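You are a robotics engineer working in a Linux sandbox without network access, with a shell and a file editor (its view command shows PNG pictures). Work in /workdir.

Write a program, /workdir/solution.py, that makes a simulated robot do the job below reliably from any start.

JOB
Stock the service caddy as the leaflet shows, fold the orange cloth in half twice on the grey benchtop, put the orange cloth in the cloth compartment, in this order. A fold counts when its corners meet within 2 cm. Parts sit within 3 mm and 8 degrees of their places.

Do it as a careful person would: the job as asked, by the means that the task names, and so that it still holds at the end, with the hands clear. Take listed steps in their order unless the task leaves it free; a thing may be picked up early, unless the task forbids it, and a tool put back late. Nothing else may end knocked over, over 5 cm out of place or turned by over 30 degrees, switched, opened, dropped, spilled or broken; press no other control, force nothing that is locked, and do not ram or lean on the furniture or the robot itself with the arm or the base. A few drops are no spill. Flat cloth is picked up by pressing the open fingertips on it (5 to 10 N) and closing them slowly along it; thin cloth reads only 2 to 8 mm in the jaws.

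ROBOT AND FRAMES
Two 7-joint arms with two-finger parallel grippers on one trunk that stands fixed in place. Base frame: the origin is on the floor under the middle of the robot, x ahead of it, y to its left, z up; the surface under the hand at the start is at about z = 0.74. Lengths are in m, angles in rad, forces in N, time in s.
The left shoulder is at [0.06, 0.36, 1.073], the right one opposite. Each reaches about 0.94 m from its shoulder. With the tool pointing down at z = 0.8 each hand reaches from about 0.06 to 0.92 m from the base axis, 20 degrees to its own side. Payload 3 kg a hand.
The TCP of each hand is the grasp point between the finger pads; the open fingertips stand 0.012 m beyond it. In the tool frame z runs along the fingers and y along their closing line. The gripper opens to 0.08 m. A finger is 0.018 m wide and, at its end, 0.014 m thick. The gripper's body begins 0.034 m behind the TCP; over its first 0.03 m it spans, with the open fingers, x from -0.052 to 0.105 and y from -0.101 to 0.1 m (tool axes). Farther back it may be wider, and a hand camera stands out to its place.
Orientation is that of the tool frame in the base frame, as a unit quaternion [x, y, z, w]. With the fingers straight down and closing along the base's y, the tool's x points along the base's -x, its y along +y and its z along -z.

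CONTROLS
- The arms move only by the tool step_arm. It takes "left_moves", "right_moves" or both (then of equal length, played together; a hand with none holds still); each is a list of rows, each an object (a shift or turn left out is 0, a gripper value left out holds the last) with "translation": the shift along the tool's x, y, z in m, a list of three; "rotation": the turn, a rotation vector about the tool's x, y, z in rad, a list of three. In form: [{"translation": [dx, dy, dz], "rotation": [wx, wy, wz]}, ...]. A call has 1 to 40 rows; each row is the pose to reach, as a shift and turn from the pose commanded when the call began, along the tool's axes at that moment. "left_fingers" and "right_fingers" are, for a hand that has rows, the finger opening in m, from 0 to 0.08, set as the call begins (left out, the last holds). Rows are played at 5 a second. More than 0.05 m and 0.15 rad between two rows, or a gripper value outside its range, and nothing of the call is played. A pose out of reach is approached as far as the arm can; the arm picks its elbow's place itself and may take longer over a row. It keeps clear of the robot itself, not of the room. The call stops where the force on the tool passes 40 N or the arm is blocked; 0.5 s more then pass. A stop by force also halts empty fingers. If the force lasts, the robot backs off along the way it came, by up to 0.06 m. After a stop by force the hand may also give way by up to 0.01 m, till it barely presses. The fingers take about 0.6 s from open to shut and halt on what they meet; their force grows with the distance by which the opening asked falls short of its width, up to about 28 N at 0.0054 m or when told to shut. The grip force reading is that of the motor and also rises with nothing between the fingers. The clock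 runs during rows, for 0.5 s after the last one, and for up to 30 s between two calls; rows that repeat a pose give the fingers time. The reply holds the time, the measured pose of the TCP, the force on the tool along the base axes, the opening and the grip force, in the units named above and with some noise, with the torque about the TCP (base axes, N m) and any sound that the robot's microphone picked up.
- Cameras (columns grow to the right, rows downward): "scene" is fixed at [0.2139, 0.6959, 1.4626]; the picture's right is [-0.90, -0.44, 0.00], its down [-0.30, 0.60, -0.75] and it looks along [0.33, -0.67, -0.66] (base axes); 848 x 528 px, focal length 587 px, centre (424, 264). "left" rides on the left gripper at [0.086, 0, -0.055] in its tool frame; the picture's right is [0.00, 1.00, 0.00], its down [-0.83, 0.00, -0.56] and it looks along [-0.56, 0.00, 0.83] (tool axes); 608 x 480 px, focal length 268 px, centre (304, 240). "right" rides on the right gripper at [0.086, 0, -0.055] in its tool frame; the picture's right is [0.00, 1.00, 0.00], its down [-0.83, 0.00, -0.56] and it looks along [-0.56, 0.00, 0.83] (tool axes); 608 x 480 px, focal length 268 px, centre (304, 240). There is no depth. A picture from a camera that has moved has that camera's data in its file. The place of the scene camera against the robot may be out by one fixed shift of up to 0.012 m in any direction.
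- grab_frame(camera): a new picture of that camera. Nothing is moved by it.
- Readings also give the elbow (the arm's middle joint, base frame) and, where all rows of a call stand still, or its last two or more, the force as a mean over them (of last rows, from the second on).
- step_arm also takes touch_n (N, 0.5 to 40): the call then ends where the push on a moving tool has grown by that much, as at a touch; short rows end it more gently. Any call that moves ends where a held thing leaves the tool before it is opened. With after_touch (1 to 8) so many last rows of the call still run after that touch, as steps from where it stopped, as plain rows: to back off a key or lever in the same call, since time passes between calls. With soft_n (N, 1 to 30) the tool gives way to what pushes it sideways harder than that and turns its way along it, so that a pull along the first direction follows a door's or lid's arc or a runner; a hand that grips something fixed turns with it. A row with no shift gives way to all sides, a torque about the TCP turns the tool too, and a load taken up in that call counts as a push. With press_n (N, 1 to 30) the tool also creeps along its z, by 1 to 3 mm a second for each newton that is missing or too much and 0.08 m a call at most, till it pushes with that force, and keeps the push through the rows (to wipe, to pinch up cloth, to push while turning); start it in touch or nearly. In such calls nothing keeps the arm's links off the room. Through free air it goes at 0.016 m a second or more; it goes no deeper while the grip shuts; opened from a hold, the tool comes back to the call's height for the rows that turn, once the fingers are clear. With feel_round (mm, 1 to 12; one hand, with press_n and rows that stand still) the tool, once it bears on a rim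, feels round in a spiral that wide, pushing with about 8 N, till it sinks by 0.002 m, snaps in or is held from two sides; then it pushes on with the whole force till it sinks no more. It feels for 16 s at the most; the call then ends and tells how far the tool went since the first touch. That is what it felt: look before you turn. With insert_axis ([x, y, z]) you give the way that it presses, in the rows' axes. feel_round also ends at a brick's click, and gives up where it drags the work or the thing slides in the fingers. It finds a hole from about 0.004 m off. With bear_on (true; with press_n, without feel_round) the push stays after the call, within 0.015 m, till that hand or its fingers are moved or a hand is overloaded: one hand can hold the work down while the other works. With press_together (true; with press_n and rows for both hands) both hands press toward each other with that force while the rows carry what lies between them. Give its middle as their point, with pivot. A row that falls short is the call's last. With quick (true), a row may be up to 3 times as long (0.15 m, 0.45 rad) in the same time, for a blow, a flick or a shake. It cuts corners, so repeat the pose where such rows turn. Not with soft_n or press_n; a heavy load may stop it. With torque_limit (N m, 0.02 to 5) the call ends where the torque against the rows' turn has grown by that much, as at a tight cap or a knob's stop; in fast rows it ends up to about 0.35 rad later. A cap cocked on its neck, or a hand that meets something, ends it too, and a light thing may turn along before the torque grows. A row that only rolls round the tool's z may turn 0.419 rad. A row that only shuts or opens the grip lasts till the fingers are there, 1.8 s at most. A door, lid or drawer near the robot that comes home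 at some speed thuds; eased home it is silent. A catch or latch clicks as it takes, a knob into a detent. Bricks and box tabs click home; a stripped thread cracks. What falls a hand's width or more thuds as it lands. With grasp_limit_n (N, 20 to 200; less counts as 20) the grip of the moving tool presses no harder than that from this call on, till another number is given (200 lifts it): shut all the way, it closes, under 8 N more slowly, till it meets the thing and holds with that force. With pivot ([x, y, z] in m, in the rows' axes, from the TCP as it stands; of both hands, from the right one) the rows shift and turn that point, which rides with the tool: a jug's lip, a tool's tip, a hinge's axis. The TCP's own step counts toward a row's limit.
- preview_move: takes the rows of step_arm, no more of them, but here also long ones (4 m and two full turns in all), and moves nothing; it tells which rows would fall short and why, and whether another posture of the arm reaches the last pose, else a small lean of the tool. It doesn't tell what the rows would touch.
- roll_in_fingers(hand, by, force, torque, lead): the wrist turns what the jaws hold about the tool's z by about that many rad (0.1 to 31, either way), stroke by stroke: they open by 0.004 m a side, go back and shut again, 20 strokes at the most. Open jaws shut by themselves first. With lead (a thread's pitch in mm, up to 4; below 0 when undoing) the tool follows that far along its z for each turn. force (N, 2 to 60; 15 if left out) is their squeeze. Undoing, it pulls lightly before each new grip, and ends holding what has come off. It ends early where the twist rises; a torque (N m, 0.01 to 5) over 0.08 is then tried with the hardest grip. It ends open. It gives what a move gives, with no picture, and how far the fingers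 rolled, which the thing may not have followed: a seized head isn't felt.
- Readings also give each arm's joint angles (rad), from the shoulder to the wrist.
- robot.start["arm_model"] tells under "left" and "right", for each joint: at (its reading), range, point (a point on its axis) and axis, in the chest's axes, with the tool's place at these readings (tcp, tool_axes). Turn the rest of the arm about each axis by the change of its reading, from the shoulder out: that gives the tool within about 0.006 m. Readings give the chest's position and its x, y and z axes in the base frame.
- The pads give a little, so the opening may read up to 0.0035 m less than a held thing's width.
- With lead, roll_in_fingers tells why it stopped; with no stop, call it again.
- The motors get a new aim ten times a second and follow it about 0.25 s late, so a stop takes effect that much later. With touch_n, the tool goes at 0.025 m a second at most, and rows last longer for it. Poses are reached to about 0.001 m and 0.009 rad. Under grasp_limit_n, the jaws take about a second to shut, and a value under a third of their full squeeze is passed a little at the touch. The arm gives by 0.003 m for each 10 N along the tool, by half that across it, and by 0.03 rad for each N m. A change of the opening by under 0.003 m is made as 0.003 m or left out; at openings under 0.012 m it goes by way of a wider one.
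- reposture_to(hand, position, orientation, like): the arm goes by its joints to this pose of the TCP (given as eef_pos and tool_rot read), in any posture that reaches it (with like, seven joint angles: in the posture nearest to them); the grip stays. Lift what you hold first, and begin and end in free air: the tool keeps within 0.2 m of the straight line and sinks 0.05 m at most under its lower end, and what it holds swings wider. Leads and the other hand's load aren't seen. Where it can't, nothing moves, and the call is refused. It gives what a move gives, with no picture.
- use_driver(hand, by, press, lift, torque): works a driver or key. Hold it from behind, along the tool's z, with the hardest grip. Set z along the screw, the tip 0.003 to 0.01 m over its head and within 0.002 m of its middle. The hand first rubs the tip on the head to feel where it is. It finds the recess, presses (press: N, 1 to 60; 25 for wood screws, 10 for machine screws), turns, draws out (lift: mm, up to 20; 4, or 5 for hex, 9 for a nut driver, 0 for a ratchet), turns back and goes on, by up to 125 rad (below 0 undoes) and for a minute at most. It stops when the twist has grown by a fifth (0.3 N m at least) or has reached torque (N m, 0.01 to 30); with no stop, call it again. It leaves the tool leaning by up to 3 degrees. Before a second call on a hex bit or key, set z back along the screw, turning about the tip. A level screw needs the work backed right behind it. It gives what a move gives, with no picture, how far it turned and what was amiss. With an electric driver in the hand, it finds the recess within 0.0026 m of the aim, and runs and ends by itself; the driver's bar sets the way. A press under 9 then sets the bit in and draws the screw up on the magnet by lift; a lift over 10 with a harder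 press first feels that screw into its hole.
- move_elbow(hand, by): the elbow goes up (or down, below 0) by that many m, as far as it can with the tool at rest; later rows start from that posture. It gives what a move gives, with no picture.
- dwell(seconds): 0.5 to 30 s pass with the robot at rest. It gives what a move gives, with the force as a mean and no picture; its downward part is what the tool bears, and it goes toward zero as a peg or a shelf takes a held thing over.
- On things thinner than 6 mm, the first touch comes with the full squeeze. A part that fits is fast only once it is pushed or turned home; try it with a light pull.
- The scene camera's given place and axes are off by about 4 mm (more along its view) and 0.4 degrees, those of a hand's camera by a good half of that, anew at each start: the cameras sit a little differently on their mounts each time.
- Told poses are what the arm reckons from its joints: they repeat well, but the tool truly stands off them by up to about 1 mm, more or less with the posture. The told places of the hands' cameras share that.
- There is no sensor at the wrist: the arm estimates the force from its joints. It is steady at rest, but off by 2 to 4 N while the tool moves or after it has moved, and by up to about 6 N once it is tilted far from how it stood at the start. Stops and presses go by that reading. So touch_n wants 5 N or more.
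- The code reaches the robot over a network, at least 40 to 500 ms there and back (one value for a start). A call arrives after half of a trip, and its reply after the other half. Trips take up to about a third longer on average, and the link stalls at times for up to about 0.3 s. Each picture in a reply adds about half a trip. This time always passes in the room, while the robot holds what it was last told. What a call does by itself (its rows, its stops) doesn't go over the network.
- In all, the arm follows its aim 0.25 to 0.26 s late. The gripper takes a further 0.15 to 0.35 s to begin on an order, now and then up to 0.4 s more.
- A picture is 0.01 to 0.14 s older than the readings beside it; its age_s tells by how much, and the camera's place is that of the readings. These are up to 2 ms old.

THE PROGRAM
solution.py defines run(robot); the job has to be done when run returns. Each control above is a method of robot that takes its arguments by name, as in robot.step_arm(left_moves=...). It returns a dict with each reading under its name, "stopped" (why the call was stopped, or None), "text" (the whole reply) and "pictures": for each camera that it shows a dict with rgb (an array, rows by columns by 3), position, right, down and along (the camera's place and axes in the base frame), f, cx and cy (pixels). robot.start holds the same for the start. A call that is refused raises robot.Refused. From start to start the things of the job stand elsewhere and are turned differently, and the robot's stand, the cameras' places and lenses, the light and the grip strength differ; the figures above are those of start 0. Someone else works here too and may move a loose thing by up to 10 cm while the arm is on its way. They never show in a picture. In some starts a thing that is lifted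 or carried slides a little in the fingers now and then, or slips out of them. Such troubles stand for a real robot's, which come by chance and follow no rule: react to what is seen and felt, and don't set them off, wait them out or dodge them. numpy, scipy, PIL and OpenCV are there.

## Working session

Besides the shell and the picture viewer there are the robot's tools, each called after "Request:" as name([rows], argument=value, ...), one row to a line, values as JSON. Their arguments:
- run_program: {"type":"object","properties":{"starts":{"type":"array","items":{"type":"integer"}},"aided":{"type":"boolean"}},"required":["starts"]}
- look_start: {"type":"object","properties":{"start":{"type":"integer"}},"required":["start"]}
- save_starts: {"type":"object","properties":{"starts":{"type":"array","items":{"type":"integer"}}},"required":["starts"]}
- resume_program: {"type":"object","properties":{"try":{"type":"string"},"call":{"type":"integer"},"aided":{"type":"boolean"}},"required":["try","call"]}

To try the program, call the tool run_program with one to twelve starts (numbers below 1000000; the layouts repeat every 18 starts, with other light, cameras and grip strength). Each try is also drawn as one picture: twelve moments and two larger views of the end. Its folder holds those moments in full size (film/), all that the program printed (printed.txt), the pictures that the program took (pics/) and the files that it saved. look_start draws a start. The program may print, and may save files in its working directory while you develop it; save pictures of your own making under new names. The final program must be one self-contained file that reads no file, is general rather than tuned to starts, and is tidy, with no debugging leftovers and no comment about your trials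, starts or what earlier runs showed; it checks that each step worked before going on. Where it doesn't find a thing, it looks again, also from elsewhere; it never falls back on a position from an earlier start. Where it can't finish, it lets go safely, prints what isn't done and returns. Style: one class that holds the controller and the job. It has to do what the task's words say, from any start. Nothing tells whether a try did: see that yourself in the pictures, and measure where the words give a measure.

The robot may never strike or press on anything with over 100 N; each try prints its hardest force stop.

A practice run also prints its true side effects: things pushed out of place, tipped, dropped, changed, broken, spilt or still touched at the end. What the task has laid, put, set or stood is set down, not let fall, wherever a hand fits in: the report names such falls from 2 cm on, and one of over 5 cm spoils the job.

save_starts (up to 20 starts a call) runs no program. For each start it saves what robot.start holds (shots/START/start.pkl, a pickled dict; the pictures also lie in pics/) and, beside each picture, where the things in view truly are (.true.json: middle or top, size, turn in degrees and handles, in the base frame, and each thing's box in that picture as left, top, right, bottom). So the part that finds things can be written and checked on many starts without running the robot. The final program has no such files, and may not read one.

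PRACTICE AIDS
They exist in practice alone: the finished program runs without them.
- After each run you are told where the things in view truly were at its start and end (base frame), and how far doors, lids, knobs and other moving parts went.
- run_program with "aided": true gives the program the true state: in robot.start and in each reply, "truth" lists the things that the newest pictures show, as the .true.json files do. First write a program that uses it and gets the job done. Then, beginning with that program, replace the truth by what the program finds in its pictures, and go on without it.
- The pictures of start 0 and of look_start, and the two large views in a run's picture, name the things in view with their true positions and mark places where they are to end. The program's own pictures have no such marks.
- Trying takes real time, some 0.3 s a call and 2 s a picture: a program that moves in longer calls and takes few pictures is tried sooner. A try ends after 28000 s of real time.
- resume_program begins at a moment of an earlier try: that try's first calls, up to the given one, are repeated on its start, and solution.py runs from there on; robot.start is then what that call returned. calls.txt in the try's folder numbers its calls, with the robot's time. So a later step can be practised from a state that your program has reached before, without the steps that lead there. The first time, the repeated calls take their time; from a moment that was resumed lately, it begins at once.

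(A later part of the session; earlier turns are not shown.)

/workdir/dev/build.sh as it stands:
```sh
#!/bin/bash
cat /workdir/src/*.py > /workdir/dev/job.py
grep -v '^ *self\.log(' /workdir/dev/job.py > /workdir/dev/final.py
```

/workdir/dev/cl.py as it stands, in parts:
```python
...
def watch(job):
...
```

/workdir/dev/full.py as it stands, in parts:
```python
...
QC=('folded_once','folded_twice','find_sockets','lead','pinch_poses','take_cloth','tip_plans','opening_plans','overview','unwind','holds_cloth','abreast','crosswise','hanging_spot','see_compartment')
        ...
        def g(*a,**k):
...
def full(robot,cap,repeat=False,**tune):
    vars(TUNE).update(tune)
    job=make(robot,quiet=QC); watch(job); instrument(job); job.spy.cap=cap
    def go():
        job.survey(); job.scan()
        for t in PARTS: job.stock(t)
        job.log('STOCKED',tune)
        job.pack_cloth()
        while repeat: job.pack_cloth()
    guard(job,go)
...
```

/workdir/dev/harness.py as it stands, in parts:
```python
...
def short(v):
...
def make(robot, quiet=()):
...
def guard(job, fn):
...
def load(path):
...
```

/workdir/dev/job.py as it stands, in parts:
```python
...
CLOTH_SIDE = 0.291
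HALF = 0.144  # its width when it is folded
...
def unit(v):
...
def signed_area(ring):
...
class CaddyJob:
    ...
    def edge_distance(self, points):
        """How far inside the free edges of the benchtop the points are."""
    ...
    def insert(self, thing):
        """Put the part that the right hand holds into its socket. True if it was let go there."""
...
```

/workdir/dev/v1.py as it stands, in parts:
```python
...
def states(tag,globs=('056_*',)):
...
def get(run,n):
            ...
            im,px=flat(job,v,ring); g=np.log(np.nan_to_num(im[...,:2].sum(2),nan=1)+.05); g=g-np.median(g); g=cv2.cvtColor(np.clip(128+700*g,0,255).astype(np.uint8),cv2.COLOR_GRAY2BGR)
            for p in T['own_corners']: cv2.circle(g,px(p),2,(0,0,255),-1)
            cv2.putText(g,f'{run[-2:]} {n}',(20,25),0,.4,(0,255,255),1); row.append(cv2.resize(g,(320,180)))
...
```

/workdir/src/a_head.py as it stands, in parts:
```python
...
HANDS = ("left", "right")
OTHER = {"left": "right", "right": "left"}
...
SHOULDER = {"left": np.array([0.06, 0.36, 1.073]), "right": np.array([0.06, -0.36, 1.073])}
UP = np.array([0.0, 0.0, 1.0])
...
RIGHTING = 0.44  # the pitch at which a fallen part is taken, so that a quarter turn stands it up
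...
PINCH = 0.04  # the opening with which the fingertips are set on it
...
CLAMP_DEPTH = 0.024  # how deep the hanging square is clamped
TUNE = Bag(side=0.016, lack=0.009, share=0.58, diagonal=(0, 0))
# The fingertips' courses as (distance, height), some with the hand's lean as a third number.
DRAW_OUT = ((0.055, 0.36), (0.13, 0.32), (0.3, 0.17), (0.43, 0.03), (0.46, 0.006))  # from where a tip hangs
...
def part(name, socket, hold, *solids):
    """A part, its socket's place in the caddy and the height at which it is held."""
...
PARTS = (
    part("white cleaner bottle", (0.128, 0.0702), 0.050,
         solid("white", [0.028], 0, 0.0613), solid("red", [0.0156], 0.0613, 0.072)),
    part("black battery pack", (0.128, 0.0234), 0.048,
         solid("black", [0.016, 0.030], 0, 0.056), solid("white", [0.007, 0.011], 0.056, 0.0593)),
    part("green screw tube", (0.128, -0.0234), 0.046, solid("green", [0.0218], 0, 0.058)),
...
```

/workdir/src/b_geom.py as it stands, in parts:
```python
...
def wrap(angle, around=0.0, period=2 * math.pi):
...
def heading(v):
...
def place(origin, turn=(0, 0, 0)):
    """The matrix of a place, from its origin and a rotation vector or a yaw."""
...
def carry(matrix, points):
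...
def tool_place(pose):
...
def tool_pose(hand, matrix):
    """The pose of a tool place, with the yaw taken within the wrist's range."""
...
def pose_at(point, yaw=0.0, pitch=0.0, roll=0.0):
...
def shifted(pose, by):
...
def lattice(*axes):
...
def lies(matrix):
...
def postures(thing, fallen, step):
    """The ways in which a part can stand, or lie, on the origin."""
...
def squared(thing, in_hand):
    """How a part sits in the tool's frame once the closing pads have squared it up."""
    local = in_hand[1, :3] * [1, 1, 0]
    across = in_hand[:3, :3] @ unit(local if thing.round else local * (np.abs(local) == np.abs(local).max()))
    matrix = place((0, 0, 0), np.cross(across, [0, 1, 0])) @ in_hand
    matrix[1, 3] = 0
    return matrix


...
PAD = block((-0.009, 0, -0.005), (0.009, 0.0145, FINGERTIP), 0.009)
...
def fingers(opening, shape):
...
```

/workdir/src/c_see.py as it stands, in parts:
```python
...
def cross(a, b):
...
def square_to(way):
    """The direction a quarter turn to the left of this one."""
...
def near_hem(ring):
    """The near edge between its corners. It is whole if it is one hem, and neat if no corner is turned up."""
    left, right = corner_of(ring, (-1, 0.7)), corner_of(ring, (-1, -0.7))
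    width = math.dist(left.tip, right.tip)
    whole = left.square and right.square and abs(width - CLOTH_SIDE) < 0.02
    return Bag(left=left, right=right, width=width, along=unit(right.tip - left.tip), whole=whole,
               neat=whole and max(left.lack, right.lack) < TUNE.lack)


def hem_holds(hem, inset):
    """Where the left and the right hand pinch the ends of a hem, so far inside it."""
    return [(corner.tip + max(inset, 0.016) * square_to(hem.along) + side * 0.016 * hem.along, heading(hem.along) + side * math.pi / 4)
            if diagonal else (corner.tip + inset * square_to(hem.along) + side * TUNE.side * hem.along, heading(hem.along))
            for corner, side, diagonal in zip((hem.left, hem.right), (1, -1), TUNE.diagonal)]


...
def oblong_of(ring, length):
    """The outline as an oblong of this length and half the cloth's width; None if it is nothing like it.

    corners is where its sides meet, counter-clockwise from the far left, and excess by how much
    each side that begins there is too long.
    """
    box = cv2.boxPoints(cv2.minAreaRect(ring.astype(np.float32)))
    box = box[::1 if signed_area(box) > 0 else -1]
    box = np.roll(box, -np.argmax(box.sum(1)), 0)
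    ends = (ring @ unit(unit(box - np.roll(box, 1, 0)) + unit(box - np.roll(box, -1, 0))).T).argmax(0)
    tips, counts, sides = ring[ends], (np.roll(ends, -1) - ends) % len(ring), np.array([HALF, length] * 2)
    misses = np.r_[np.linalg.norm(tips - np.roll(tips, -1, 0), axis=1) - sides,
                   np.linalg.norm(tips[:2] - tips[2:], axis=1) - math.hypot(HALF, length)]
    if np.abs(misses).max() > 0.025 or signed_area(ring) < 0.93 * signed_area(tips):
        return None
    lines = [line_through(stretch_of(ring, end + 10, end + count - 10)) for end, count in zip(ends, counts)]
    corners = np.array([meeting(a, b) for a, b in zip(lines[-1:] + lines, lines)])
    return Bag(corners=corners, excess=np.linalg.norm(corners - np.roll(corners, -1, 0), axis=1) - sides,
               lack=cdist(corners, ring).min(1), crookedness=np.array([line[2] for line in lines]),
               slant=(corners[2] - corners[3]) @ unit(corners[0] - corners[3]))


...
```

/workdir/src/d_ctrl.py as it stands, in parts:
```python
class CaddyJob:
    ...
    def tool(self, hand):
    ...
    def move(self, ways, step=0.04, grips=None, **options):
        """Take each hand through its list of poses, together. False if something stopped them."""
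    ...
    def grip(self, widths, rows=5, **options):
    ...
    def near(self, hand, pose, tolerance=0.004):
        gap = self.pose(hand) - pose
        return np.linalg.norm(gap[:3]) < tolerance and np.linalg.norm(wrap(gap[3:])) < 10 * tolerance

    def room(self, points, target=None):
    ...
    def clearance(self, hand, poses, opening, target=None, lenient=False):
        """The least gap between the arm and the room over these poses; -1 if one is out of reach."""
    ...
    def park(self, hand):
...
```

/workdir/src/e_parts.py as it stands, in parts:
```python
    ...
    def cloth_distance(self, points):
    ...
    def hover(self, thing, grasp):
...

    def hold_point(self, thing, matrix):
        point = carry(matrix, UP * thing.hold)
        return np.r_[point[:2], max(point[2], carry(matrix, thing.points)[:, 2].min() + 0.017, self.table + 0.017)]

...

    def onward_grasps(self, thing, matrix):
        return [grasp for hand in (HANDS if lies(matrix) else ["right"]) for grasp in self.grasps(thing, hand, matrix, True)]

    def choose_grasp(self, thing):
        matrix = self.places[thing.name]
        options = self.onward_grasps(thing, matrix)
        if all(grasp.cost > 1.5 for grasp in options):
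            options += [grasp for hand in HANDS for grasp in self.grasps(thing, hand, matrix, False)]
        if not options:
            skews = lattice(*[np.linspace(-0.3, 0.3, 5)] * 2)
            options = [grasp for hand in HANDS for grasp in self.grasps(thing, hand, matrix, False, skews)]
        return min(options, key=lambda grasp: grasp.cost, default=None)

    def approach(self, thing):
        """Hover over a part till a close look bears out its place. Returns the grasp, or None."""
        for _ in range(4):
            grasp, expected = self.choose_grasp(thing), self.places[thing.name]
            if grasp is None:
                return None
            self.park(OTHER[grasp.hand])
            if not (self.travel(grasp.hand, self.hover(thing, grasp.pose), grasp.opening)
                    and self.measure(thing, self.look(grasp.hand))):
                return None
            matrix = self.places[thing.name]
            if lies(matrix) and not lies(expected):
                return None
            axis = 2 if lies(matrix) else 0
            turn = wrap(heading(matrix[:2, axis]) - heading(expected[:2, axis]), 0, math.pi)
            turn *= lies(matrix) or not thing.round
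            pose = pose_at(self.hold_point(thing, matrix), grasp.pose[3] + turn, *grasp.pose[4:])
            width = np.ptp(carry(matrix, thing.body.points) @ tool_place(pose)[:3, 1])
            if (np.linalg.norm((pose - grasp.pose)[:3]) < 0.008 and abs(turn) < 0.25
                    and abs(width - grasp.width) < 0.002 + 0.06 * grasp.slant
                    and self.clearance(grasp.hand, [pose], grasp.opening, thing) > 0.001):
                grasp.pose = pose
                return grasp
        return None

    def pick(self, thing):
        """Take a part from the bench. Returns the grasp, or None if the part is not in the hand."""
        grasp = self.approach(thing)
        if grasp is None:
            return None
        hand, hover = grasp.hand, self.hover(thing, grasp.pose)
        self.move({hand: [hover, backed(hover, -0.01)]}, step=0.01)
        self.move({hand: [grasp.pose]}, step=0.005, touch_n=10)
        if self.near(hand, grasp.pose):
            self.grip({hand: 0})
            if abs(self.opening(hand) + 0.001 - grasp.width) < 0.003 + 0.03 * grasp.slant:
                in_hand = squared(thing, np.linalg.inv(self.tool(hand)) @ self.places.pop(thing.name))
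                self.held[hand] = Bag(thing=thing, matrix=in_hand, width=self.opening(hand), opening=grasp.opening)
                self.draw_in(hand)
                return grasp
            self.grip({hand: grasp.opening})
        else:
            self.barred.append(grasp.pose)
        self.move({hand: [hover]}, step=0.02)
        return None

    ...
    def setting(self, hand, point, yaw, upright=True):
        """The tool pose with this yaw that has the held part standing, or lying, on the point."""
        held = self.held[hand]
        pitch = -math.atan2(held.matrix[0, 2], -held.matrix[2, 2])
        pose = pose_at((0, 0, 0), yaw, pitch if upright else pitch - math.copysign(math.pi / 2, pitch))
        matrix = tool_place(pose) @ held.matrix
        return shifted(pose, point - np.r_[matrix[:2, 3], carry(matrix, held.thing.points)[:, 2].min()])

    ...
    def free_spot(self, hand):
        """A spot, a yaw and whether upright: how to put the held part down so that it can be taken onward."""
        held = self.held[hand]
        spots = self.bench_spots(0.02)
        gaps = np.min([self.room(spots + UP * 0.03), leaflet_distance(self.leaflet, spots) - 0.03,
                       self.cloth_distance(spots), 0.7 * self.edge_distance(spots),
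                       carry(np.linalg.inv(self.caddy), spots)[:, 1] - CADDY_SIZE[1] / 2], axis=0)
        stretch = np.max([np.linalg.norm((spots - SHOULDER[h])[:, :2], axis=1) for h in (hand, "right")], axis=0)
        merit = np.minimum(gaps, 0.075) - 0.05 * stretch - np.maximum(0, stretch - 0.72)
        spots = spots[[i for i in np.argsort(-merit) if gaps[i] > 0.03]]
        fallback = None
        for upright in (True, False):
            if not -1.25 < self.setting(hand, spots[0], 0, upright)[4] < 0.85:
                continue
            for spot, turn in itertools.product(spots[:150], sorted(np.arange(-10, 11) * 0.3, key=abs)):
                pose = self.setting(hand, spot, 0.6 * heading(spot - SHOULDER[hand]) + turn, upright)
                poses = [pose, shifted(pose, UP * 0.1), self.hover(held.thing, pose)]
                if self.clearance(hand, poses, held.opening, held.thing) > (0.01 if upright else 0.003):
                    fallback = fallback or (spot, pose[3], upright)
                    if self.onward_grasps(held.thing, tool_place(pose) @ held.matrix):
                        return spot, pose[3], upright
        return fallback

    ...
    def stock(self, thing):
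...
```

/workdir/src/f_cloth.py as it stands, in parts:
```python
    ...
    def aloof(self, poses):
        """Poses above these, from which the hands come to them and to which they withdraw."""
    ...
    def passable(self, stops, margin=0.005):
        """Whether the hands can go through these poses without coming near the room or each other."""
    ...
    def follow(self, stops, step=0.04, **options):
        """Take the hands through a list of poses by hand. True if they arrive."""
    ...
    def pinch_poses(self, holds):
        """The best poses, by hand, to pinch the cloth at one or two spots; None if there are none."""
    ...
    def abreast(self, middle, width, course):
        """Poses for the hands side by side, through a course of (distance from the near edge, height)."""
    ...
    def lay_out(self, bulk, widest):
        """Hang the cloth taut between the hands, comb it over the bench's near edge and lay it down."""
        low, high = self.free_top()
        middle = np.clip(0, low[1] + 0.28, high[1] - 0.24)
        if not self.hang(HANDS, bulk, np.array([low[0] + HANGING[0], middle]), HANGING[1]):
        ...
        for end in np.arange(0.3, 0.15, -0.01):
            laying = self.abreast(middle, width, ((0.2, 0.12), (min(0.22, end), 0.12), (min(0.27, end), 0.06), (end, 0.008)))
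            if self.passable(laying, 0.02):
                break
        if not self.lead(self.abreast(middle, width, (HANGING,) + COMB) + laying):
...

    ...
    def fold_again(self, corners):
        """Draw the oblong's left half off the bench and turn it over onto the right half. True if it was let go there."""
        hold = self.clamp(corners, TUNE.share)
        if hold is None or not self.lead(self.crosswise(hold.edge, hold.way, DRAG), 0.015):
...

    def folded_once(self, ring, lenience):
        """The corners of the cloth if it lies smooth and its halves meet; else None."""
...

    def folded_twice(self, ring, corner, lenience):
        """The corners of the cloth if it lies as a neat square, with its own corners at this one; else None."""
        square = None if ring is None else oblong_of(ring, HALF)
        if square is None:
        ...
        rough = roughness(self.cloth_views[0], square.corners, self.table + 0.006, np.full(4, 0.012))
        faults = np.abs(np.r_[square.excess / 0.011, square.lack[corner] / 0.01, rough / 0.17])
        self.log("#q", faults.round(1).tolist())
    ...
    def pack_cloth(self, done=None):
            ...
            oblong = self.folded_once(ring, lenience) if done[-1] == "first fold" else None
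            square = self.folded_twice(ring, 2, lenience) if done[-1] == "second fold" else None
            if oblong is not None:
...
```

```bash
cd /workdir/dev; sh build.sh; cat > /tmp/q.py <<'E'
import sys; sys.path.insert(0,'/workdir/dev')
from v1 import *
import job as J
def ob(ring,length):
    box = cv2.boxPoints(cv2.minAreaRect(ring.astype(np.float32)))
    box = box[::1 if signed_area(box) > 0 else -1]
    box = np.roll(box, -np.argmax(box.sum(1)), 0)
    ends = (ring @ unit(unit(box - np.roll(box, 1, 0)) + unit(box - np.roll(box, -1, 0))).T).argmax(0)
    tips, counts, sides = ring[ends], (np.roll(ends, -1) - ends) % len(ring), np.array([HALF, length] * 2)
    misses = np.r_[np.linalg.norm(tips - np.roll(tips, -1, 0), axis=1) - sides,np.linalg.norm(tips[:2] - tips[2:], axis=1) - math.hypot(HALF, length)]
    return tips,misses,signed_area(ring)/signed_area(tips)
for tag,L in (('a',CLOTH_SIDE),('b',HALF)):
  for run,n in states(tag,('061_*',)):
    ring,T,vs,job=get(run,n)
    tips,m,a=ob(ring,L)
    o=np.array(T['own_corners'])
    print(tag,run[-2:],n,(m*1e3).round().astype(int),'%.2f'%a,'jut',(-1e3*job.edge_distance(np.c_[tips[:2],[0,0]])).round(), 'true', (-1e3*job.edge_distance(o)).round(), ((o[:,2]-.74)*1e3).round())
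E
python3 /tmp/q.py; python3 cs.py '061_*' | sed 's/#s[0-9]* //g; s/|[0-9]*:/|/g; s/#w[0-9.]* //g; s/ c[0-9,]*//g; s/, /,/g; s/ |/|/g' | grep -o '^[0-9]*:\|#F1.\{0,170\}' | cut -c1-200
```

```text
a 43 632 [ -5 -14 -15 -16 -10 -26] 1.08 jut [17. 13.] true [ 24. -68. -67.  21.] [-13.   1.   5.  -6.]
a 45 396 [ -7   6  -6 -13  -9  -3] 1.05 jut [15. 25.] true [ 28. -73. -75.  18.] [ 1.  4.  1. -8.]
a 46 231 [ -4 -15 -32  -4  -6 -27] 1.16 jut [20.  2.] true [ 32. -56. -83.   3.] [-28.   1.   1. -14.]
a 46 486 [ -7   3  -3 -18 -14  -5] 1.04 jut [10. 26.] true [-70. -68.  29.  25.] [ 2.  8. -4. -4.]
a 47 245 [ -5  -6  -4 -15 -11 -12] 1.04 jut [16. 20.] true [-70.  20.  26. -73.] [12. -1. -4.  8.]
a 47 368 [ -4 -14  -8 -12  -8 -22] 1.06 jut [20. 12.] true [ -70. -109.   17.   23.] [ 1.  1. -2. -7.]
a 47 463 [ -4 -24  -2 -14 -20 -17] 1.06 jut [14. 12.] true [ 25. -82. -73.  21.] [-14.  12.  20.  -5.]
a 49 321 [ -8 -12  -3 -18 -17 -15] 1.06 jut [10. 15.] true [ 22. -68. -71.  16.] [-17.   1.   1. -20.]
a 49 604 [ -5  -5  -8 -10  -5 -14] 1.04 jut [21. 19.] true [-71.  17.  24. -71.] [ 10.  -6. -11.   1.]
a 50 302 [-11 -16  -2 -21 -20 -18] 1.06 jut [10. 14.] true [-71. -76.  24.  21.] [ 14.  10. -17. -12.]
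a 51 247 [-6  1 -4 -8 -6 -5] 1.03 jut [14. 19.] true [ 21.  18. -69. -73.] [-5.  2.  8.  1.]
a 51 345 [ -7  -3  -4 -12  -9  -9] 1.05 jut [15. 19.] true [ 21. -72. -68.  16.] [-5.  1.  1. -2.]
a 52 535 [-11 -23  -3 -13 -26 -13] 1.06 jut [11. 14.] true [ 25. -82. -71.  17.] [-17.   9.  17. -11.]
b 45 413 [ -1  -1  -5 -15 -14  -3] 1.04 jut [13. 25.] true [-73. -66. -69. -88.] [ 7.  4.  1. 34.]
b 46 505 [ 1 -1 -1 -1  1 -2] 1.04 jut [17. 21.] true [-57. -57. -56. -60.] [ 2.  5. 13. 10.]
b 47 262 [ 3 -9  6 -5 -3 -1] 1.05 jut [18. 22.] true [-67. -60. -61. -66.] [13. 13. 14.  8.]
b 49 338 [ -2 -13  -1 -21 -15 -11] 1.05 jut [ 9. 16.] true [-66. -67. -70. -67.] [ 7.  1.  1. 12.]
b 50 319 [  1 -13  -2  -4 -11  -2] 1.06 jut [16. 22.] true [-65. -70. -65. -65.] [13. 10. 15. 14.]
b 51 264 [ -1 -16  -3 -22 -16 -13] 1.05 jut [ 8. 14.] true [-70. -71. -67. -71.] [17. 15.  5.  1.]
b 51 362 [ 1 -2 -3 -8 -6 -2] 1.03 jut [17. 24.] true [-69. -65. -63. -71.] [18.  1.  1. 16.]
43:
#F1 [[1,-3,7],[-1,-2,4]] none Hv T1500
44:
45:
#F1 [[2,10,9],[-2,10,3]] e0,2,-0,-8 l4,3,4,2 #q [0.0,0.1,0.4,0.6,0.9] #jut 20 #j10 L20 #j28 L20|.26 #F2 [[-3,7,3],[4,2,6],[19,30,33]] d36/48 e4,0,-2,-15 l2,3,3,1 #q [0.3,0.0
46:
#F1 [[-13,-29,14],[27,-35,0]] none P w5 SLIP|.36 P|.27 T|.27 P|.33 P|.47 T|.46 P|.77 P|.68 P SLIP nolay_out KEEP|.37 P|.47 P|.67 P nolay_out KEEP|.29 P|.32 P w359!|.78 H|.93
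#F1 [[7,-4,0],[-2,10,6]] e-0,-1,0,-15 l2,4,3,2 #q [0.0,0.1,0.3,0.6,0.6] #jut 17 #j16 L17 #j18 L17 #j22 L17|.27 #F2 [[0,5,3],[3,13,8],[-1,2,11]] d13/16 e5,-1,-1,5 l3,2,0,2 #q
47:
#F1 [[-1,-6,3],[-3,-3,4]] e-1,-3,-1,-12 l1,3,5,4 #q [0.1,0.1,0.5,0.7,0.7] #jut 17 #j9 L19 #j23 L19|.25 #F2 [[1,-4,5],[-6,7,5],[-5,5,6]] d13/13 e0,3,5,1 l2,1,10,3 #q [0.0,0.2
#F1 [[-2,-6,5],[39,9,0]] e2,-8,-0,-7 l0,5,4,9 #q [0.2,0.0,0.5,0.4,2.5] H nohang nolay_out KEEP|.34 P|.32 P w152!|.86 H|.82 Hv|.85 M|.49 #F1 [[-1,-4,9],[-9,-11,8]] e-0,-9,0,-
48:
49:
#F1 [[-2,6,3],[3,-2,0]] e-1,-6,-0,-12 l4,7,6,1 #q [0.2,0.0,0.6,0.5,0.6] #jut 17 #j8 L20 #j27 L20|.24 #F2 [[3,0,0],[-1,-1,6],[0,8,11]] d9/14 e2,-9,1,-17 l3,3,2,2 #q [0.2,0.8,
#F1 [[2,-7,5],[0,1,9]] e1,-8,-5,-6 l1,5,1,6 #q [0.1,0.7,0.1,0.1,0.8] #jut 18 T1500
50:
#F1 [[1,-3,5],[-5,-8,4]] e-1,-18,0,-13 l2,5,4,5 #q [0.2,0.0,0.5,0.5,0.6] #jut 10 #j12 L16 #j24 L16|.27 #F2 [[-5,-6,3],[-5,-3,4],[-5,-3,5]] d8/8 e4,-3,-1,0 l2,3,7,3 #q [0.3,0
51:
#F1 [[1,-3,7],[-4,-4,7]] e-2,1,-1,-4 l1,4,2,4 #q [0.3,0.1,0.3,0.0,0.5] #jut 17 #j5 L10 #j28 L10|.24 #F2 [[-4,-2,4],[0,9,14],[-1,7,16]] d12/17 e5,-14,-3,-17 l4,4,1,2 #q [0.4,
#F1 [[1,-5,3],[-4,3,0]] e0,-0,-3,-3 l3,8,1,4 #q [0.0,0.4,0.1,0.4,0.7] #jut 21 #j8 L14 #j25 L14|.26 #F2 [[-2,1,0],[6,8,15],[4,4,17]] d11/18 e6,-3,-3,-3 l3,2,2,3 #q [0.6,0.3,0
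52:
#F1 [[-1,-8,6],[-11,-9,8]] none H nohang nolay_out KEEP|.37 P|.51 P w80|.62 P T1500
53:
56:
```

```bash
cd /workdir/runs/061_start46; awk '$1>=505 && $1<=518' log.txt | cut -c1-260; grep -n '^51[2-5]' calls.txt | cut -c1-400; ls
```

```text
 505 1298.2 see_cloth -> arr(290, 2)  
 505 1298.2 TRUE [[0.307, 0.12, 0.742], [0.307, 0.125, 0.745], [0.306, 0.122, 0.753], [0.31, 0.133, 0.75]] 0.27 0.761
 505 1298.2 #F2 [[0,5,3],[3,13,8],[-1,2,11]] d13/16 e5,-1,-1,5 l3,2,0,2 c1,1,1,1
 505 1298.2 #q [0.5, 0.1, 0.1, 0.4, 0.0, 0.6]
 506 1302.0   . 12r l[0.3813, 0.4706, 0.9997] w0.0399 F[0.7, 0.4, 1.7]   
 507 1305.0   . 9r r[0.4678, -0.4528, 0.9117] w0.08 F[1.5, 0.3, 3.3] {'right_fingers': 0.08}  
 508 1305.0 find_caddy [[ 0.4543 -0.4531  0.7393] yaw 0.1 tilt 0.0] 0.1100 0.3000 -> ([[ 0.4528 -0.4523  0.7394] yaw 0.1 tilt 0.0], 0.7018)  
 508 1305.0 #jut 20
 509 1308.0   . 7r r[0.3803, -0.5939, 1.0001] w0.08 F[0.2, -0.7, 1.1]   
 510 1312.2   . 14r l[0.3828, 0.3018, 0.7389] w0.0699 F[0.2, 4.2, 5.5] {'left_fingers': 0.07}  
 511 1314.6   . 5r l[0.3819, 0.2626, 0.7393] w0.0699 F[1.5, 5.3, 5.5] M[0.54, 0.01, -0.4] Z[   -1. -1000.] {'touch_n': 12}  
 512 1317.5   . 5r l[0.3821, 0.2622, 0.7407] w0.003 F[0.6, 5.0, 10.1] {'left_fingers': 0.0}  
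 512 1317.5 #w3.0
 512 1317.5 clamp [[0.4574, 0.2641], [0.3079, 0.2645], [0.3068, 0.1218], [0.4496, 0.1157]] -> {end=[0.3827, 0.2643] edge=[0.3825, 0.244] way=[-0.0077, -1.0] leaf=0.0138}  
 513 1323.9   . 28r l[0.419, 0.0295, 1.0072] w0.003 F[-0.3, 1.0, 1.2]   
 514 1328.5   . 20r r[0.421, -0.109, 0.9585] w0.08 F[-1.1, -2.6, 0.8] {'right_fingers': 0.08}  
 514 1328.5 hand_over {end=[0.3827, 0.2643] edge=[0.3825, 0.244] way=[-0.0077, -1.0] leaf=0.0138} -> False  
 514 1328.5 stow [[0.4574, 0.2641], [0.3079, 0.2645], [0.3068, 0.1218], [0.4496, 0.1157]] -> False OC [[0.441, 0.078, 0.858], [0.424, 0.083, 0.857], [0.402, 0.082, 0.855], [0.398, 0.079, 0.867]] 
 515 1335.8   . 32r r[0.3788, -0.5939, 0.9972] w0.08 F[-1.2, -2.2, 2.2]   
 516 1338.0   . 8r l[0.4198, 0.0308, 1.1611] w0.003 F[-0.5, -0.1, 1.1]   
 516 1338.0 keep_hold -> left  
 517 1346.7   . 40r l[0.4215, -0.2275, 0.7817] w0.003 F[-0.6, 2.4, 2.6]   
 518 1347.7   . 2r l[0.4211, -0.2567, 0.7606] w0.0031 F[0.9, 2.9, 10.6]   
512:512 1317.5 s step_arm
513:513 1323.9 s step_arm
514:514 1328.5 s step_arm
515:515 1335.8 s step_arm
calls.txt
cloth
film
film.png
log.txt
pics
printed.txt
solution.py
views
```

```bash
cd /workdir; tail -n 8 runs/057_*/printed.txt; python3 - <<'E'
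import re
def sub(f,a,b,n=1):
    s=open(f).read(); assert s.count(a)>=1,(f,a); assert n==0 or s.count(a)==n,(f,a,s.count(a)); open(f,'w').write(s.replace(a,b))
A,B,C,D,E,F=['src/'+x for x in ('a_head.py','b_geom.py','c_see.py','d_ctrl.py','e_parts.py','f_cloth.py')]
sub(A,'TUNE = Bag(side=0.016, lack=0.009, share=0.58, diagonal=(0, 0))\n','')
sub(C,'TUNE.lack','0.009')
sub(C,'''    return [(corner.tip + max(inset, 0.016) * square_to(hem.along) + side * 0.016 * hem.along, heading(hem.along) + side * math.pi / 4)
            if diagonal else (corner.tip + inset * square_to(hem.along) + side * TUNE.side * hem.along, heading(hem.along))
            for corner, side, diagonal in zip((hem.left, hem.right), (1, -1), TUNE.diagonal)]
''','''    return [(corner.tip + inset * square_to(hem.along) + side * 0.016 * hem.along, heading(hem.along))
            for corner, side in ((hem.left, 1), (hem.right, -1))]
''')
sub(F,'TUNE.share','0.58')
sub(C,'if np.abs(misses).max() > 0.025 or signed_area','if misses.max() > 0.025 or misses.min() < -0.035 or signed_area')
sub(D,'''        gap = self.pose(hand) - pose
        return np.linalg.norm(gap[:3]) < tolerance and np.linalg.norm(wrap(gap[3:])) < 10 * tolerance
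''','''        gap = np.linalg.inv(self.tool(hand)) @ tool_place(pose)
        return np.linalg.norm(gap[:3, 3]) < tolerance and Rotation.from_matrix(gap[:3, :3]).magnitude() < 10 * tolerance
''')
sub(F,'''            laying = self.abreast(middle, width, ((0.2, 0.12), (min(0.22, end), 0.12), (min(0.27, end), 0.06), (end, 0.008)))
            if self.passable(laying, 0.02):
''','''            level = end - 0.08 if width > CLOTH_SIDE + 0.02 else np.clip(end, 0.2, 0.22)
            laying = self.abreast(middle, width, ((level, 0.12), (min(level + 0.05, end), 0.06), (end, 0.008)))
            if self.passable(laying, 0.015):
''')
sub(F,'''    def folded_twice(self, ring, corner, lenience):
        """The corners of the cloth if it lies as a neat square, with its own corners at this one; else None."""
''','''    def folded_twice(self, ring, corner, lenience, droop=0.0):
        """The corners of the cloth if it lies as a neat square, with its own corners at this one; else None.

        droop is how much shorter it may look for hanging over the bench's left edge.
        """
''')
sub(F,'''        faults = np.abs(np.r_[square.excess / 0.011,''','''        excess = square.excess - np.clip(square.excess, [0, -droop, 0, -droop], 0)
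        faults = np.abs(np.r_[excess / 0.011,''')
sub(F,'self.folded_twice(ring, 2, lenience) if','self.folded_twice(ring, 2, lenience, 0.014) if')
# fallen parts
sub(B,'''    local = in_hand[1, :3] * [1, 1, 0]
    across = in_hand[:3, :3] @ unit(local if thing.round else local * (np.abs(local) == np.abs(local).max()))
    matrix = place((0, 0, 0), np.cross(across, [0, 1, 0])) @ in_hand
    matrix[1, 3] = 0
    return matrix
''','''    closing = in_hand[1, :3]
    face = closing * (np.abs(closing) == np.abs(closing).max())
    across = in_hand[:3, :3] @ unit(closing * [1, 1, 0] if thing.round and face[2] == 0 else face)
    matrix = place((0, 0, 0), np.cross(across, [0, 1, 0])) @ in_hand
    matrix[1, 3] -= carry(matrix, UP * thing.height / 2)[1]
    return matrix
''')
s=open(E).read()
a=s.index('    def hold_point('); b=s.index('    def onward_grasps(')
s=s[:a]+'''    def hold_point(self, thing, matrix, hold):
        point = carry(matrix, UP * hold)
        return np.r_[point[:2], max(point[2], carry(matrix, thing.points)[:, 2].min() + 0.017, self.table + 0.017)]

    def grasps(self, thing, hand, matrix, onward, cramped=False):
        """Ways to take a part. An onward one suits its socket, or stands it up.

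        Where it is cramped, the hand may come askew, and take a fallen part anywhere, also by its ends.
        """
        natural = 0.6 * heading(matrix[:3, 3] - SHOULDER[hand])
        pitches = (0,) if onward else (0, 0.2, 0.4, 0.6, -0.2, -0.4, -0.7, -1.0)
        skews = lattice(*[np.linspace(-0.3, 0.3, 5)] * 2) if cramped else np.zeros((1, 2))
        if lies(matrix):
            yaws, pitches = heading(-matrix[:2, 2]) + np.arange(2 - onward) * math.pi, (RIGHTING,) if onward else pitches
        elif thing.round:
            yaws = natural + np.arange(24) * math.pi / 12
        else:
            yaws = heading(matrix[:2, 1]) + np.arange(0, 4, 1 + onward) * math.pi / 2
        holds = [(thing.hold, yaw) for yaw in yaws]
        if cramped and lies(matrix):
            holds += [(hold, yaw + turn) for hold, turn in ((0.012, 0), (thing.height / 2, math.pi / 2)) for yaw in yaws]
        found = []
        for (hold, yaw), pitch, skew in itertools.product(holds, pitches, skews):
            point = self.hold_point(thing, matrix, hold)
            width = np.ptp(carry(matrix, thing.points) @ tool_place(pose_at(point, yaw))[:3, 1])
            pose = tool_pose(hand, tool_place(pose_at(point, yaw + skew[0], pitch, skew[1])))
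            slant = np.abs(skew).sum()
            for margin in (0.008, 0.004):
                opening = width + 2 * margin + 0.025 * slant
                if opening > 0.083:
                    continue
                opening = min(opening, 0.08)
                gap = self.clearance(hand, [pose, self.hover(thing, pose)], opening, thing)
                tips = carry(tool_place(pose), np.vstack(fingers(opening, PAD)))
                cost = (0.25 * abs(pose[3] - natural) + 60 * max(0, 0.012 - self.cloth_distance(tips).min())
                        + 100 * (0.008 - margin) + 3 * slant + 1.5 * (not onward)
                        + 3 * sum((np.abs(pose - other) < [0.01] * 3 + [0.15] * 3).all() for other in self.barred))
                if not (onward and lies(matrix)):
                    cost += 2 * abs(pitch) + 150 * max(0, 0.014 - gap)
                if gap > (0.004 if onward else 0.001):
                    found.append(Bag(hand=hand, pose=pose, hold=hold, opening=opening, width=width, cost=cost,
                                     slant=slant, inserts=onward and not lies(matrix)))
                if gap > 0.012 or gap < -0.004:
                    break
        return found

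'''+s[b:]
open(E,'w').write(s)
sub(E,'''        if not options:
            skews = lattice(*[np.linspace(-0.3, 0.3, 5)] * 2)
            options = [grasp for hand in HANDS for grasp in self.grasps(thing, hand, matrix, False, skews)]
''','''        if all(grasp.cost > 5 for grasp in options):
            options += [grasp for hand in HANDS for grasp in self.grasps(thing, hand, matrix, False, True)]
''')
sub(E,'pose_at(self.hold_point(thing, matrix), grasp.pose[3] + turn','pose_at(self.hold_point(thing, matrix, grasp.hold), grasp.pose[3] + turn')
sub(E,'width = np.ptp(carry(matrix, thing.body.points) @ tool_place(pose)[:3, 1])','width = np.ptp(carry(matrix, thing.points) @ tool_place(pose)[:3, 1])')
sub(E,'''                in_hand = squared(thing, np.linalg.inv(self.tool(hand)) @ self.places.pop(thing.name))
                self.held[hand] = Bag(thing=thing, matrix=in_hand, width=self.opening(hand), opening=grasp.opening)
''','''                matrix = self.places.pop(thing.name)
                self.held[hand] = Bag(thing=thing, matrix=squared(thing, np.linalg.inv(self.tool(hand)) @ matrix),
                                      up=matrix[2, :3], width=self.opening(hand), opening=grasp.opening)
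''')
sub(E,'''        """The tool pose with this yaw that has the held part standing, or lying, on the point."""
        held = self.held[hand]
        pitch = -math.atan2(held.matrix[0, 2], -held.matrix[2, 2])
        pose = pose_at((0, 0, 0), yaw, pitch if upright else pitch - math.copysign(math.pi / 2, pitch))
        matrix = tool_place(pose) @ held.matrix
''','''        """The tool pose with this yaw that has the held part on the point, upright or else as it was taken."""
        held = self.held[hand]
        up = held.matrix[:3, :3] @ (UP if upright else held.up)
        pose = pose_at((0, 0, 0), yaw, -math.atan2(up[0], -up[2]))
        matrix = tool_place(pose) @ held.matrix
''')
sub(E,'''            if not -1.25 < self.setting(hand, spots[0], 0, upright)[4] < 0.85:
                continue
''','''            if upright and (abs(held.matrix[1, 2]) > 0.5 or not -1.25 < self.setting(hand, spots[0], 0)[4] < 0.85):
                continue
''')
E
sed -i 's/vars(TUNE).update(tune)/pass/' dev/full.py; sh dev/build.sh; awk '$1>=48 && $1<=100' runs/061_start44/log.txt | grep -v '  \. ' | cut -c1-230 | head -40
```

```text
[[-5,1,5],[4,1,6],[9,3,19]] d14/21
[[-5,0,3],[4,0,4],[8,4,16]] d14/19
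[[-6,0,3],[4,0,4],[8,4,15]] d15/19
[[-6,0,3],[4,0,4],[8,5,15]] d15/19
[[-6,0,3],[4,0,4],[8,5,15]] d15/19
OK 82
  50  109.2 draw_in right -> None  
  50  109.2 pick black -> {hand=right pose=[0.4769, 0.2236, 0.7881, 1.4662, -0.0, 0.0] opening=0.0313 width=0.0153 cost=0.2256 slant=0 inserts=True}  
  50  109.2 >> insert black
  50  109.2 socket_yaw black -> 1.5684  
  51  113.4 insert black -> False  
  51  113.4 >> scan
  58  128.0 scan -> None {'black': 'L301', 'green': '2', 'brown': '1', 'yellow': '2', 'purple': '2', 'blue': '1', 'red': '1'} cpu 10.1
  58  128.0 search black 0 -> None  cpu 10.1
  61  145.2 measure black -> False  cpu 1.6
  61  145.2 inspect black -> None  cpu 1.7
  63  151.9 seated black -> False TRUE off [-44.8 210.5 -25.7] yaw -155.0 tilt 90 
  63  151.9 check_socket black -> False  
  63  151.9 >> scan
  79  184.3 scan -> None {'black': 'L3', 'green': '1', 'brown': '1', 'yellow': '1', 'purple': '2', 'blue': '1', 'red': '1'} cpu 36.9
  79  184.3 search black 1 -> None  cpu 37.0
  81  217.7 measure black -> True [[ 0.576  -0.1423  0.7466] yaw -64.8 tilt 90.0] axis [ 0.43 -0.9   0.  ] ERR [ 0.6 -0.1 -1.4] ttilt 90 
  81  217.7 inspect black -> None [[ 0.576  -0.1423  0.7466] yaw -64.8 tilt 90.0] axis [ 0.43 -0.9   0.  ] ERR [ 0.6 -0.1 -1.4] ttilt 90 
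  81  217.7 >> pick black
  81  217.7 choose_grasp black -> {hand=left pose=[0.5965, -0.1857, 0.7571, -0.8303, 0.2, 0.3] opening=0.0523 width=0.0293 cost=6.0571 slant=0.6000 inserts=False}  cpu 2.2
  84  230.4 measure black -> True [[ 0.5756 -0.1432  0.7471] yaw -64.8 tilt 90.0] axis [ 0.43 -0.9   0.  ] ERR [ 0.2 -1.  -0.9] ttilt 90 
  87  237.1 pick black -> None  cpu 2.8
  89  245.5 unwound right [-1.148 -0.499  1.419  2.19   0.55   1.347 -0.024] [0.192, -0.052, 0.197, 2.22, 0.106, 1.204, 0.34] [ 0.4874 -0.1667  1.0238 -0.0026 -0.2467 -0.0043] None
  91  245.5 see_cloth -> arr(325, 2)  
  91  245.5 TRUE [[0.524, -0.053, 0.742], [0.505, -0.136, 0.741], [0.381, -0.175, 0.741], [0.327, -0.089, 0.741]] 0.29 0.791
  91  245.5 PLAN {kind=tip holds=(([0.4997, -0.0672], -2.4580)) hands=(right)}
  96  259.1 pinch {right:[0.4997, -0.0672, 0.7521, 0.6836, -0.0, 0.0]} -> True OC [[0.528, -0.049, 0.741], [0.508, -0.128, 0.741], [0.381, -0.176, 0.741], [0.326, -0.089, 0.741]] 
  97  265.6 hang (right) [0.4273, -0.122] [0.4273, -0.122] 0.3950 0.6000 -> True OC [[0.456, -0.106, 1.131], [0.374, -0.113, 1.023], [0.388, -0.205, 0.883], [0.413, -0.074, 0.923]] 
 100  277.2 release (right) -> None OC [[0.579, -0.001, 0.741], [0.488, 0.013, 0.748], [0.5, -0.064, 0.741], [0.497, 0.067, 0.74]] 
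 100  277.2 trail right [0.4267, -0.1205] [0.0993, 0.1454] ((0, 0.4500), (1, 0.4500), (1, 0.2500), (1, 0.0500)) -> True OC [[0.579, -0.001, 0.741], [0.488, 0.013, 0.748], [0.5, -0.064, 0.741], [0.497, 0.067, 0.74]] 
 100  277.2 shift_cloth -> True  
 100  277.2 >> scan
```

```bash
cd /workdir; awk '$1>=82 && $1<=87' runs/061_start44/log.txt | grep '  \. ' | cut -c1-200; cat > /tmp/q.py <<'E'
import sys; sys.path.insert(0,'/workdir/dev')
from full import *
import time
v,job,T=load('/workdir/runs/061_start44/views/0081.pkl'); job.log=print
th=PARTS[1]
job.places[th.name]=place((.576,-.1423,.7466),heading([.43,-.9]))@place((0,0,0),(0,math.pi/2,0))
print(short(job.leaflet), carry(np.linalg.inv(job.leaflet),carry(job.places[th.name],UP*.03)))
t=time.time(); print(short(job.choose_grasp(th)),time.time()-t)
for th in (PARTS[0],PARTS[1],PARTS[4]):
  for y in (-.1,.1):
    for yaw in (0,.5,1.0,1.57,2.3):
      row=[]
      for gap in (.002,.02):
        m=job.leaflet@place((0,y,0))@place((0,0,0),yaw)@postures(th,True,10)[0]
        m[0,3]-=carry(np.linalg.inv(job.leaflet),carry(m,th.points))[:,0].max()+gap
        job.places={th.name:m}; t=time.time(); g=job.choose_grasp(th)
        row.append('None' if g is None else '%s c%.1f s%.2f p%.1f w%.0f h%.0f %.0fs'%(g.hand[0],g.cost,g.slant,g.pose[4],g.width*1e3,g.hold*1e3,time.time()-t))
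      print(th.name[:5],y,yaw,row)
E
python3 /tmp/q.py
```

```text
  82  224.9   . 14r r[0.3805, -0.5459, 0.999] w0.08 F[0.4, -2.3, -2.2]   
  83  230.4   . 20r l[0.5765, -0.1878, 0.8099] w0.0521 F[2.2, -0.1, -0.8] {'left_fingers': 0.0523}  
  85  232.8   . 2r l[0.5799, -0.1891, 0.8018] w0.0521 F[0.7, 0.8, -1.1]   
  86  235.6   . 10r l[0.5933, -0.1866, 0.7652] w0.0521 F[-1.7, 1.5, 0.2] M[-0.11, -0.26, 0.05] Z[-199.  287.] {'touch_n': 10} STOP changed by as much as was asked; the command 
  87  237.1   . 3r l[0.5757, -0.1903, 0.8107] w0.0521 F[-0.1, 0.4, -0.8]   
[[ 0.626  -0.0707  0.7401] yaw -1.2 tilt 0.0] [-0.0351 -0.0994  0.0065]
{hand=right pose=[0.5888, -0.1691, 0.7571, 0.2957, -0.0, 0.0] hold=0.0296 opening=0.0791 width=0.0593 cost=2.4068 slant=0.1500 inserts=False} 6.02837610244751
white -0.1 0 ['r c2.0 s0.00 p0.2 w28 h50 0s', 'r c1.6 s0.00 p-0.0 w28 h50 0s']
white -0.1 0.5 ['r c3.9 s0.00 p0.2 w28 h50 0s', 'r c1.7 s0.00 p-0.0 w28 h50 0s']
white -0.1 1.0 ['r c3.4 s0.30 p-0.0 w28 h12 3s', 'r c2.5 s0.30 p-0.0 w28 h12 4s']
white -0.1 1.57 ['r c3.3 s0.00 p0.2 w72 h36 3s', 'r c1.9 s0.00 p-0.0 w72 h36 3s']
white -0.1 2.3 ['l c0.1 s0.00 p0.4 w28 h50 0s', 'l c0.1 s0.00 p0.4 w28 h50 0s']
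white 0.1 0 ['l c2.0 s0.00 p0.2 w28 h50 0s', 'l c1.6 s0.00 p-0.0 w28 h50 0s']
white 0.1 0.5 ['r c3.8 s0.00 p0.2 w28 h50 0s', 'r c1.7 s0.00 p-0.0 w28 h50 0s']
white 0.1 1.0 ['r c3.3 s0.30 p-0.0 w28 h12 3s', 'r c2.4 s0.15 p-0.0 w28 h12 4s']
white 0.1 1.57 ['l c3.3 s0.00 p0.2 w72 h36 3s', 'l c2.0 s0.00 p-0.0 w72 h36 3s']
white 0.1 2.3 ['r c4.0 s0.00 p-0.7 w28 h50 0s', 'l c2.0 s0.00 p0.2 w28 h50 0s']
black -0.1 0 ['r c3.2 s0.00 p0.2 w29 h48 0s', 'r c1.8 s0.00 p-0.0 w29 h48 0s']
black -0.1 0.5 ['r c1.6 s0.00 p-0.0 w29 h12 5s', 'r c2.7 s0.00 p0.2 w29 h48 0s']
black -0.1 1.0 ['l c3.5 s0.30 p-0.0 w59 h30 5s', 'l c1.9 s0.00 p-0.0 w59 h30 5s']
black -0.1 1.57 ['r c2.8 s0.00 p0.2 w59 h30 4s', 'r c1.5 s0.00 p-0.0 w59 h30 5s']
black -0.1 2.3 ['l c0.1 s0.00 p0.4 w29 h48 0s', 'l c0.1 s0.00 p0.4 w29 h48 0s']
black 0.1 0 ['l c3.3 s0.00 p0.2 w29 h48 0s', 'l c1.8 s0.00 p-0.0 w29 h48 0s']
black 0.1 0.5 ['r c1.5 s0.00 p-0.0 w29 h12 5s', 'r c2.7 s0.00 p0.2 w29 h48 0s']
black 0.1 1.0 ['l c3.5 s0.30 p-0.0 w59 h30 5s', 'l c1.9 s0.00 p-0.0 w59 h30 5s']
black 0.1 1.57 ['l c2.8 s0.00 p0.2 w59 h30 5s', 'l c1.6 s0.00 p-0.0 w59 h30 5s']
black 0.1 2.3 ['r c4.1 s0.00 p-0.7 w29 h48 0s', 'l c2.0 s0.00 p0.2 w29 h48 0s']
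yello -0.1 0 ['r c2.0 s0.00 p0.2 w31 h12 5s', 'r c2.0 s0.00 p0.2 w31 h36 0s']
yello -0.1 0.5 ['r c2.3 s0.15 p-0.0 w31 h12 5s', 'r c3.2 s0.00 p0.2 w31 h36 0s']
yello -0.1 1.0 ['l c3.7 s0.60 p0.2 w40 h20 5s', 'l c2.0 s0.15 p-0.0 w40 h20 5s']
yello -0.1 1.57 ['r c2.7 s0.00 p0.2 w40 h20 4s', 'r c1.6 s0.00 p-0.0 w40 h20 5s']
yello -0.1 2.3 ['l c3.3 s0.45 p-0.0 w31 h36 5s', 'l c0.1 s0.00 p0.4 w31 h36 0s']
yello 0.1 0 ['l c2.0 s0.00 p0.2 w31 h12 5s', 'l c2.0 s0.00 p0.2 w31 h36 0s']
yello 0.1 0.5 ['r c2.2 s0.15 p-0.0 w31 h12 5s', 'r c3.2 s0.00 p0.2 w31 h36 0s']
yello 0.1 1.0 ['l c3.7 s0.60 p0.2 w40 h20 5s', 'l c2.0 s0.15 p-0.0 w40 h20 6s']
yello 0.1 1.57 ['l c2.7 s0.00 p0.2 w40 h20 5s', 'l c1.6 s0.00 p-0.0 w40 h20 5s']
yello 0.1 2.3 ['l c3.3 s0.45 p-0.0 w31 h36 5s', 'l c2.8 s0.00 p0.2 w31 h36 0s']
```

```bash
cd /workdir; python3 - <<'E'
def sub(f,a,b,n=1):
    s=open(f).read(); assert s.count(a)>=1,(f,a); assert n==0 or s.count(a)==n,(f,a,s.count(a)); open(f,'w').write(s.replace(a,b))
A,B,C,D,E,F=['src/'+x for x in ('a_head.py','b_geom.py','c_see.py','d_ctrl.py','e_parts.py','f_cloth.py')]
sub(E,'''                if opening > 0.083:
                    continue
                opening = min(opening, 0.08)
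                gap = self.clearance(hand, [pose, self.hover(thing, pose)], opening, thing)
                tips = carry(tool_place(pose), np.vstack(fingers(opening, PAD)))
''','''                tips = carry(tool_place(pose), np.vstack(fingers(opening, PAD)))
                if opening > 0.083 or tips[:, 2].min() < self.table + 0.001:
                    continue
                opening = min(opening, 0.08)
                gap = self.clearance(hand, [pose, self.hover(thing, pose)], opening, thing)
''')
sub(F,'''    def folded_once(self''','''    def pat(self, corners, index, floor=0.0):
        """Press down the loose tips at one corner of the square with a shut hand, stroking outward."""
        tip, inward = corners[index], (corners[index - 2] - corners[index]) / HALF
        poses = self.pinch_poses([(tip + 0.018 * inward, 0.0)], 0.0)
        if poses is None:
            return
        (hand, pose), = poses.items()
        self.park(OTHER[hand])
        behind = shifted(pose, np.r_[0.012 * inward, floor + 0.025])
        if self.follow([self.aloof(poses), {hand: shifted(behind, UP * 0.02)}], grips={hand: 0.0}):
            self.move({hand: [behind, shifted(pose, UP * (floor + 0.012))]}, 0.01)
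            self.move({hand: [shifted(pose, UP * (floor + 0.002))]}, 0.004, touch_n=6)
            self.grip({hand: 0}, 3, press_n=5)
            self.move({hand: [shifted(pose, UP * 0.05)]}, 0.01)
        self.follow([self.aloof(poses)], grips={hand: PINCH})

    def folded_once(self''')
E
sh dev/build.sh; ls runs/061_start44/views | head -30 | tr '\n' ' '; cat > solution.py <<'E'
import sys; sys.path.insert(0,'/workdir/dev')
from full import *
def run(robot):
    job=make(robot,quiet=QC); _,old,_=load('/workdir/runs/061_start44/views/0081.pkl')
    for k in 'mount grey table bench caddy leaflet places stocked heap last_seen'.split(): setattr(job,k,getattr(old,k))
    job.mishap=True; job.places.pop(PARTS[1].name); watch(job); job.spy.cap=job.spy.t+330
    guard(job,lambda:job.stock(PARTS[1]))
E
```

```text
0003.pkl 0004.pkl 0006.pkl 0007.pkl 0009.pkl 0010.pkl 0013.pkl 0015.pkl 0017.pkl 0019.pkl 0022.pkl 0024.pkl 0026.pkl 0028.pkl 0030.pkl 0033.pkl 0039.pkl 0044.pkl 0046.pkl 0054.pkl 0056.pkl 0058.pkl 0061.pkl 0063.pkl 0066.pkl 0068.pkl 0070.pkl 0072.pkl 0075.pkl 0077.pkl 
```

Request:
resume_program(try="061_start44", call=51, aided=true)

```text
start 44: the program ran to its end; ended at 287 s after 65 calls; force stops 0; side effects: none; picture: runs/062_start44/film.png
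truly, at the start (base frame, m): white cleaner bottle middle [0.349, 0.187, 0.776], turned -163.0 degrees; black battery pack middle [0.477, 0.224, 0.769], turned 84.0 degrees; green screw tube middle [0.716, 0.253, 0.769], turned -35.0 degrees; brown oil bottle middle [0.488, 0.121, 0.77], turned 13.0 degrees; yellow grease pot middle [0.616, 0.216, 0.76], turned 4.0 degrees; purple fuse box middle [0.385, -0.053, 0.76], turned 64.0 degrees; blue servo tester middle [0.406, 0.164, 0.767], turned 138.0 degrees; red horn box middle [0.404, 0.086, 0.761], turned 24.0 degrees; orange cloth middle [0.437, -0.129, 0.756], its own corners [[0.524, -0.053, 0.742], [0.505, -0.136, 0.741], [0.381, -0.175, 0.741], [0.327, -0.089, 0.741]], 29% lying open; grey benchtop top [0.593, -0.125, 0.74], turned -90.0 degrees; cloth compartment top [0.446, -0.403, 0.744], turned -90.0 degrees; service caddy middle [0.505, -0.403, 0.752], turned -90.0 degrees; service caddy leaflet middle [0.722, -0.073, 0.873], turned -91.0 degrees
truly, at the end (base frame, m): white cleaner bottle middle [0.634, -0.332, 0.78], turned -96.0 degrees; black battery pack middle [0.633, -0.379, 0.773], turned 90.0 degrees; green screw tube middle [0.716, 0.253, 0.769], turned -35.0 degrees; brown oil bottle middle [0.488, 0.121, 0.77], turned 13.0 degrees; yellow grease pot middle [0.616, 0.216, 0.76], turned 4.0 degrees; purple fuse box middle [0.385, -0.053, 0.76], turned 64.0 degrees; blue servo tester middle [0.406, 0.164, 0.767], turned 138.0 degrees; red horn box middle [0.404, 0.086, 0.761], turned 24.0 degrees; orange cloth middle [0.437, -0.129, 0.756], its own corners [[0.524, -0.053, 0.741], [0.505, -0.136, 0.741], [0.381, -0.175, 0.741], [0.327, -0.089, 0.741]], 29% lying open; grey benchtop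 top [0.593, -0.125, 0.74], turned -90.0 degrees; cloth compartment top [0.446, -0.403, 0.744], turned -90.0 degrees; service caddy middle [0.505, -0.403, 0.752], turned -90.0 degrees; service caddy leaflet middle [0.722, -0.073, 0.873], turned -91.0 degrees; teal t-shirt middle [0.505, -0.771, 0.779], its own corners (two of the hem, then the upper outer ends) [[0.501, -0.852, 0.746], [0.483, -0.776, 0.745], [0.604, -0.754, 0.745], [0.432, -0.832, 0.747]], the middle of its top edge [0.558, -0.679, 0.746], 17% lying open; white basket middle [0.515, -0.78, 0.78], turned 0.0 degrees
OK 170
```

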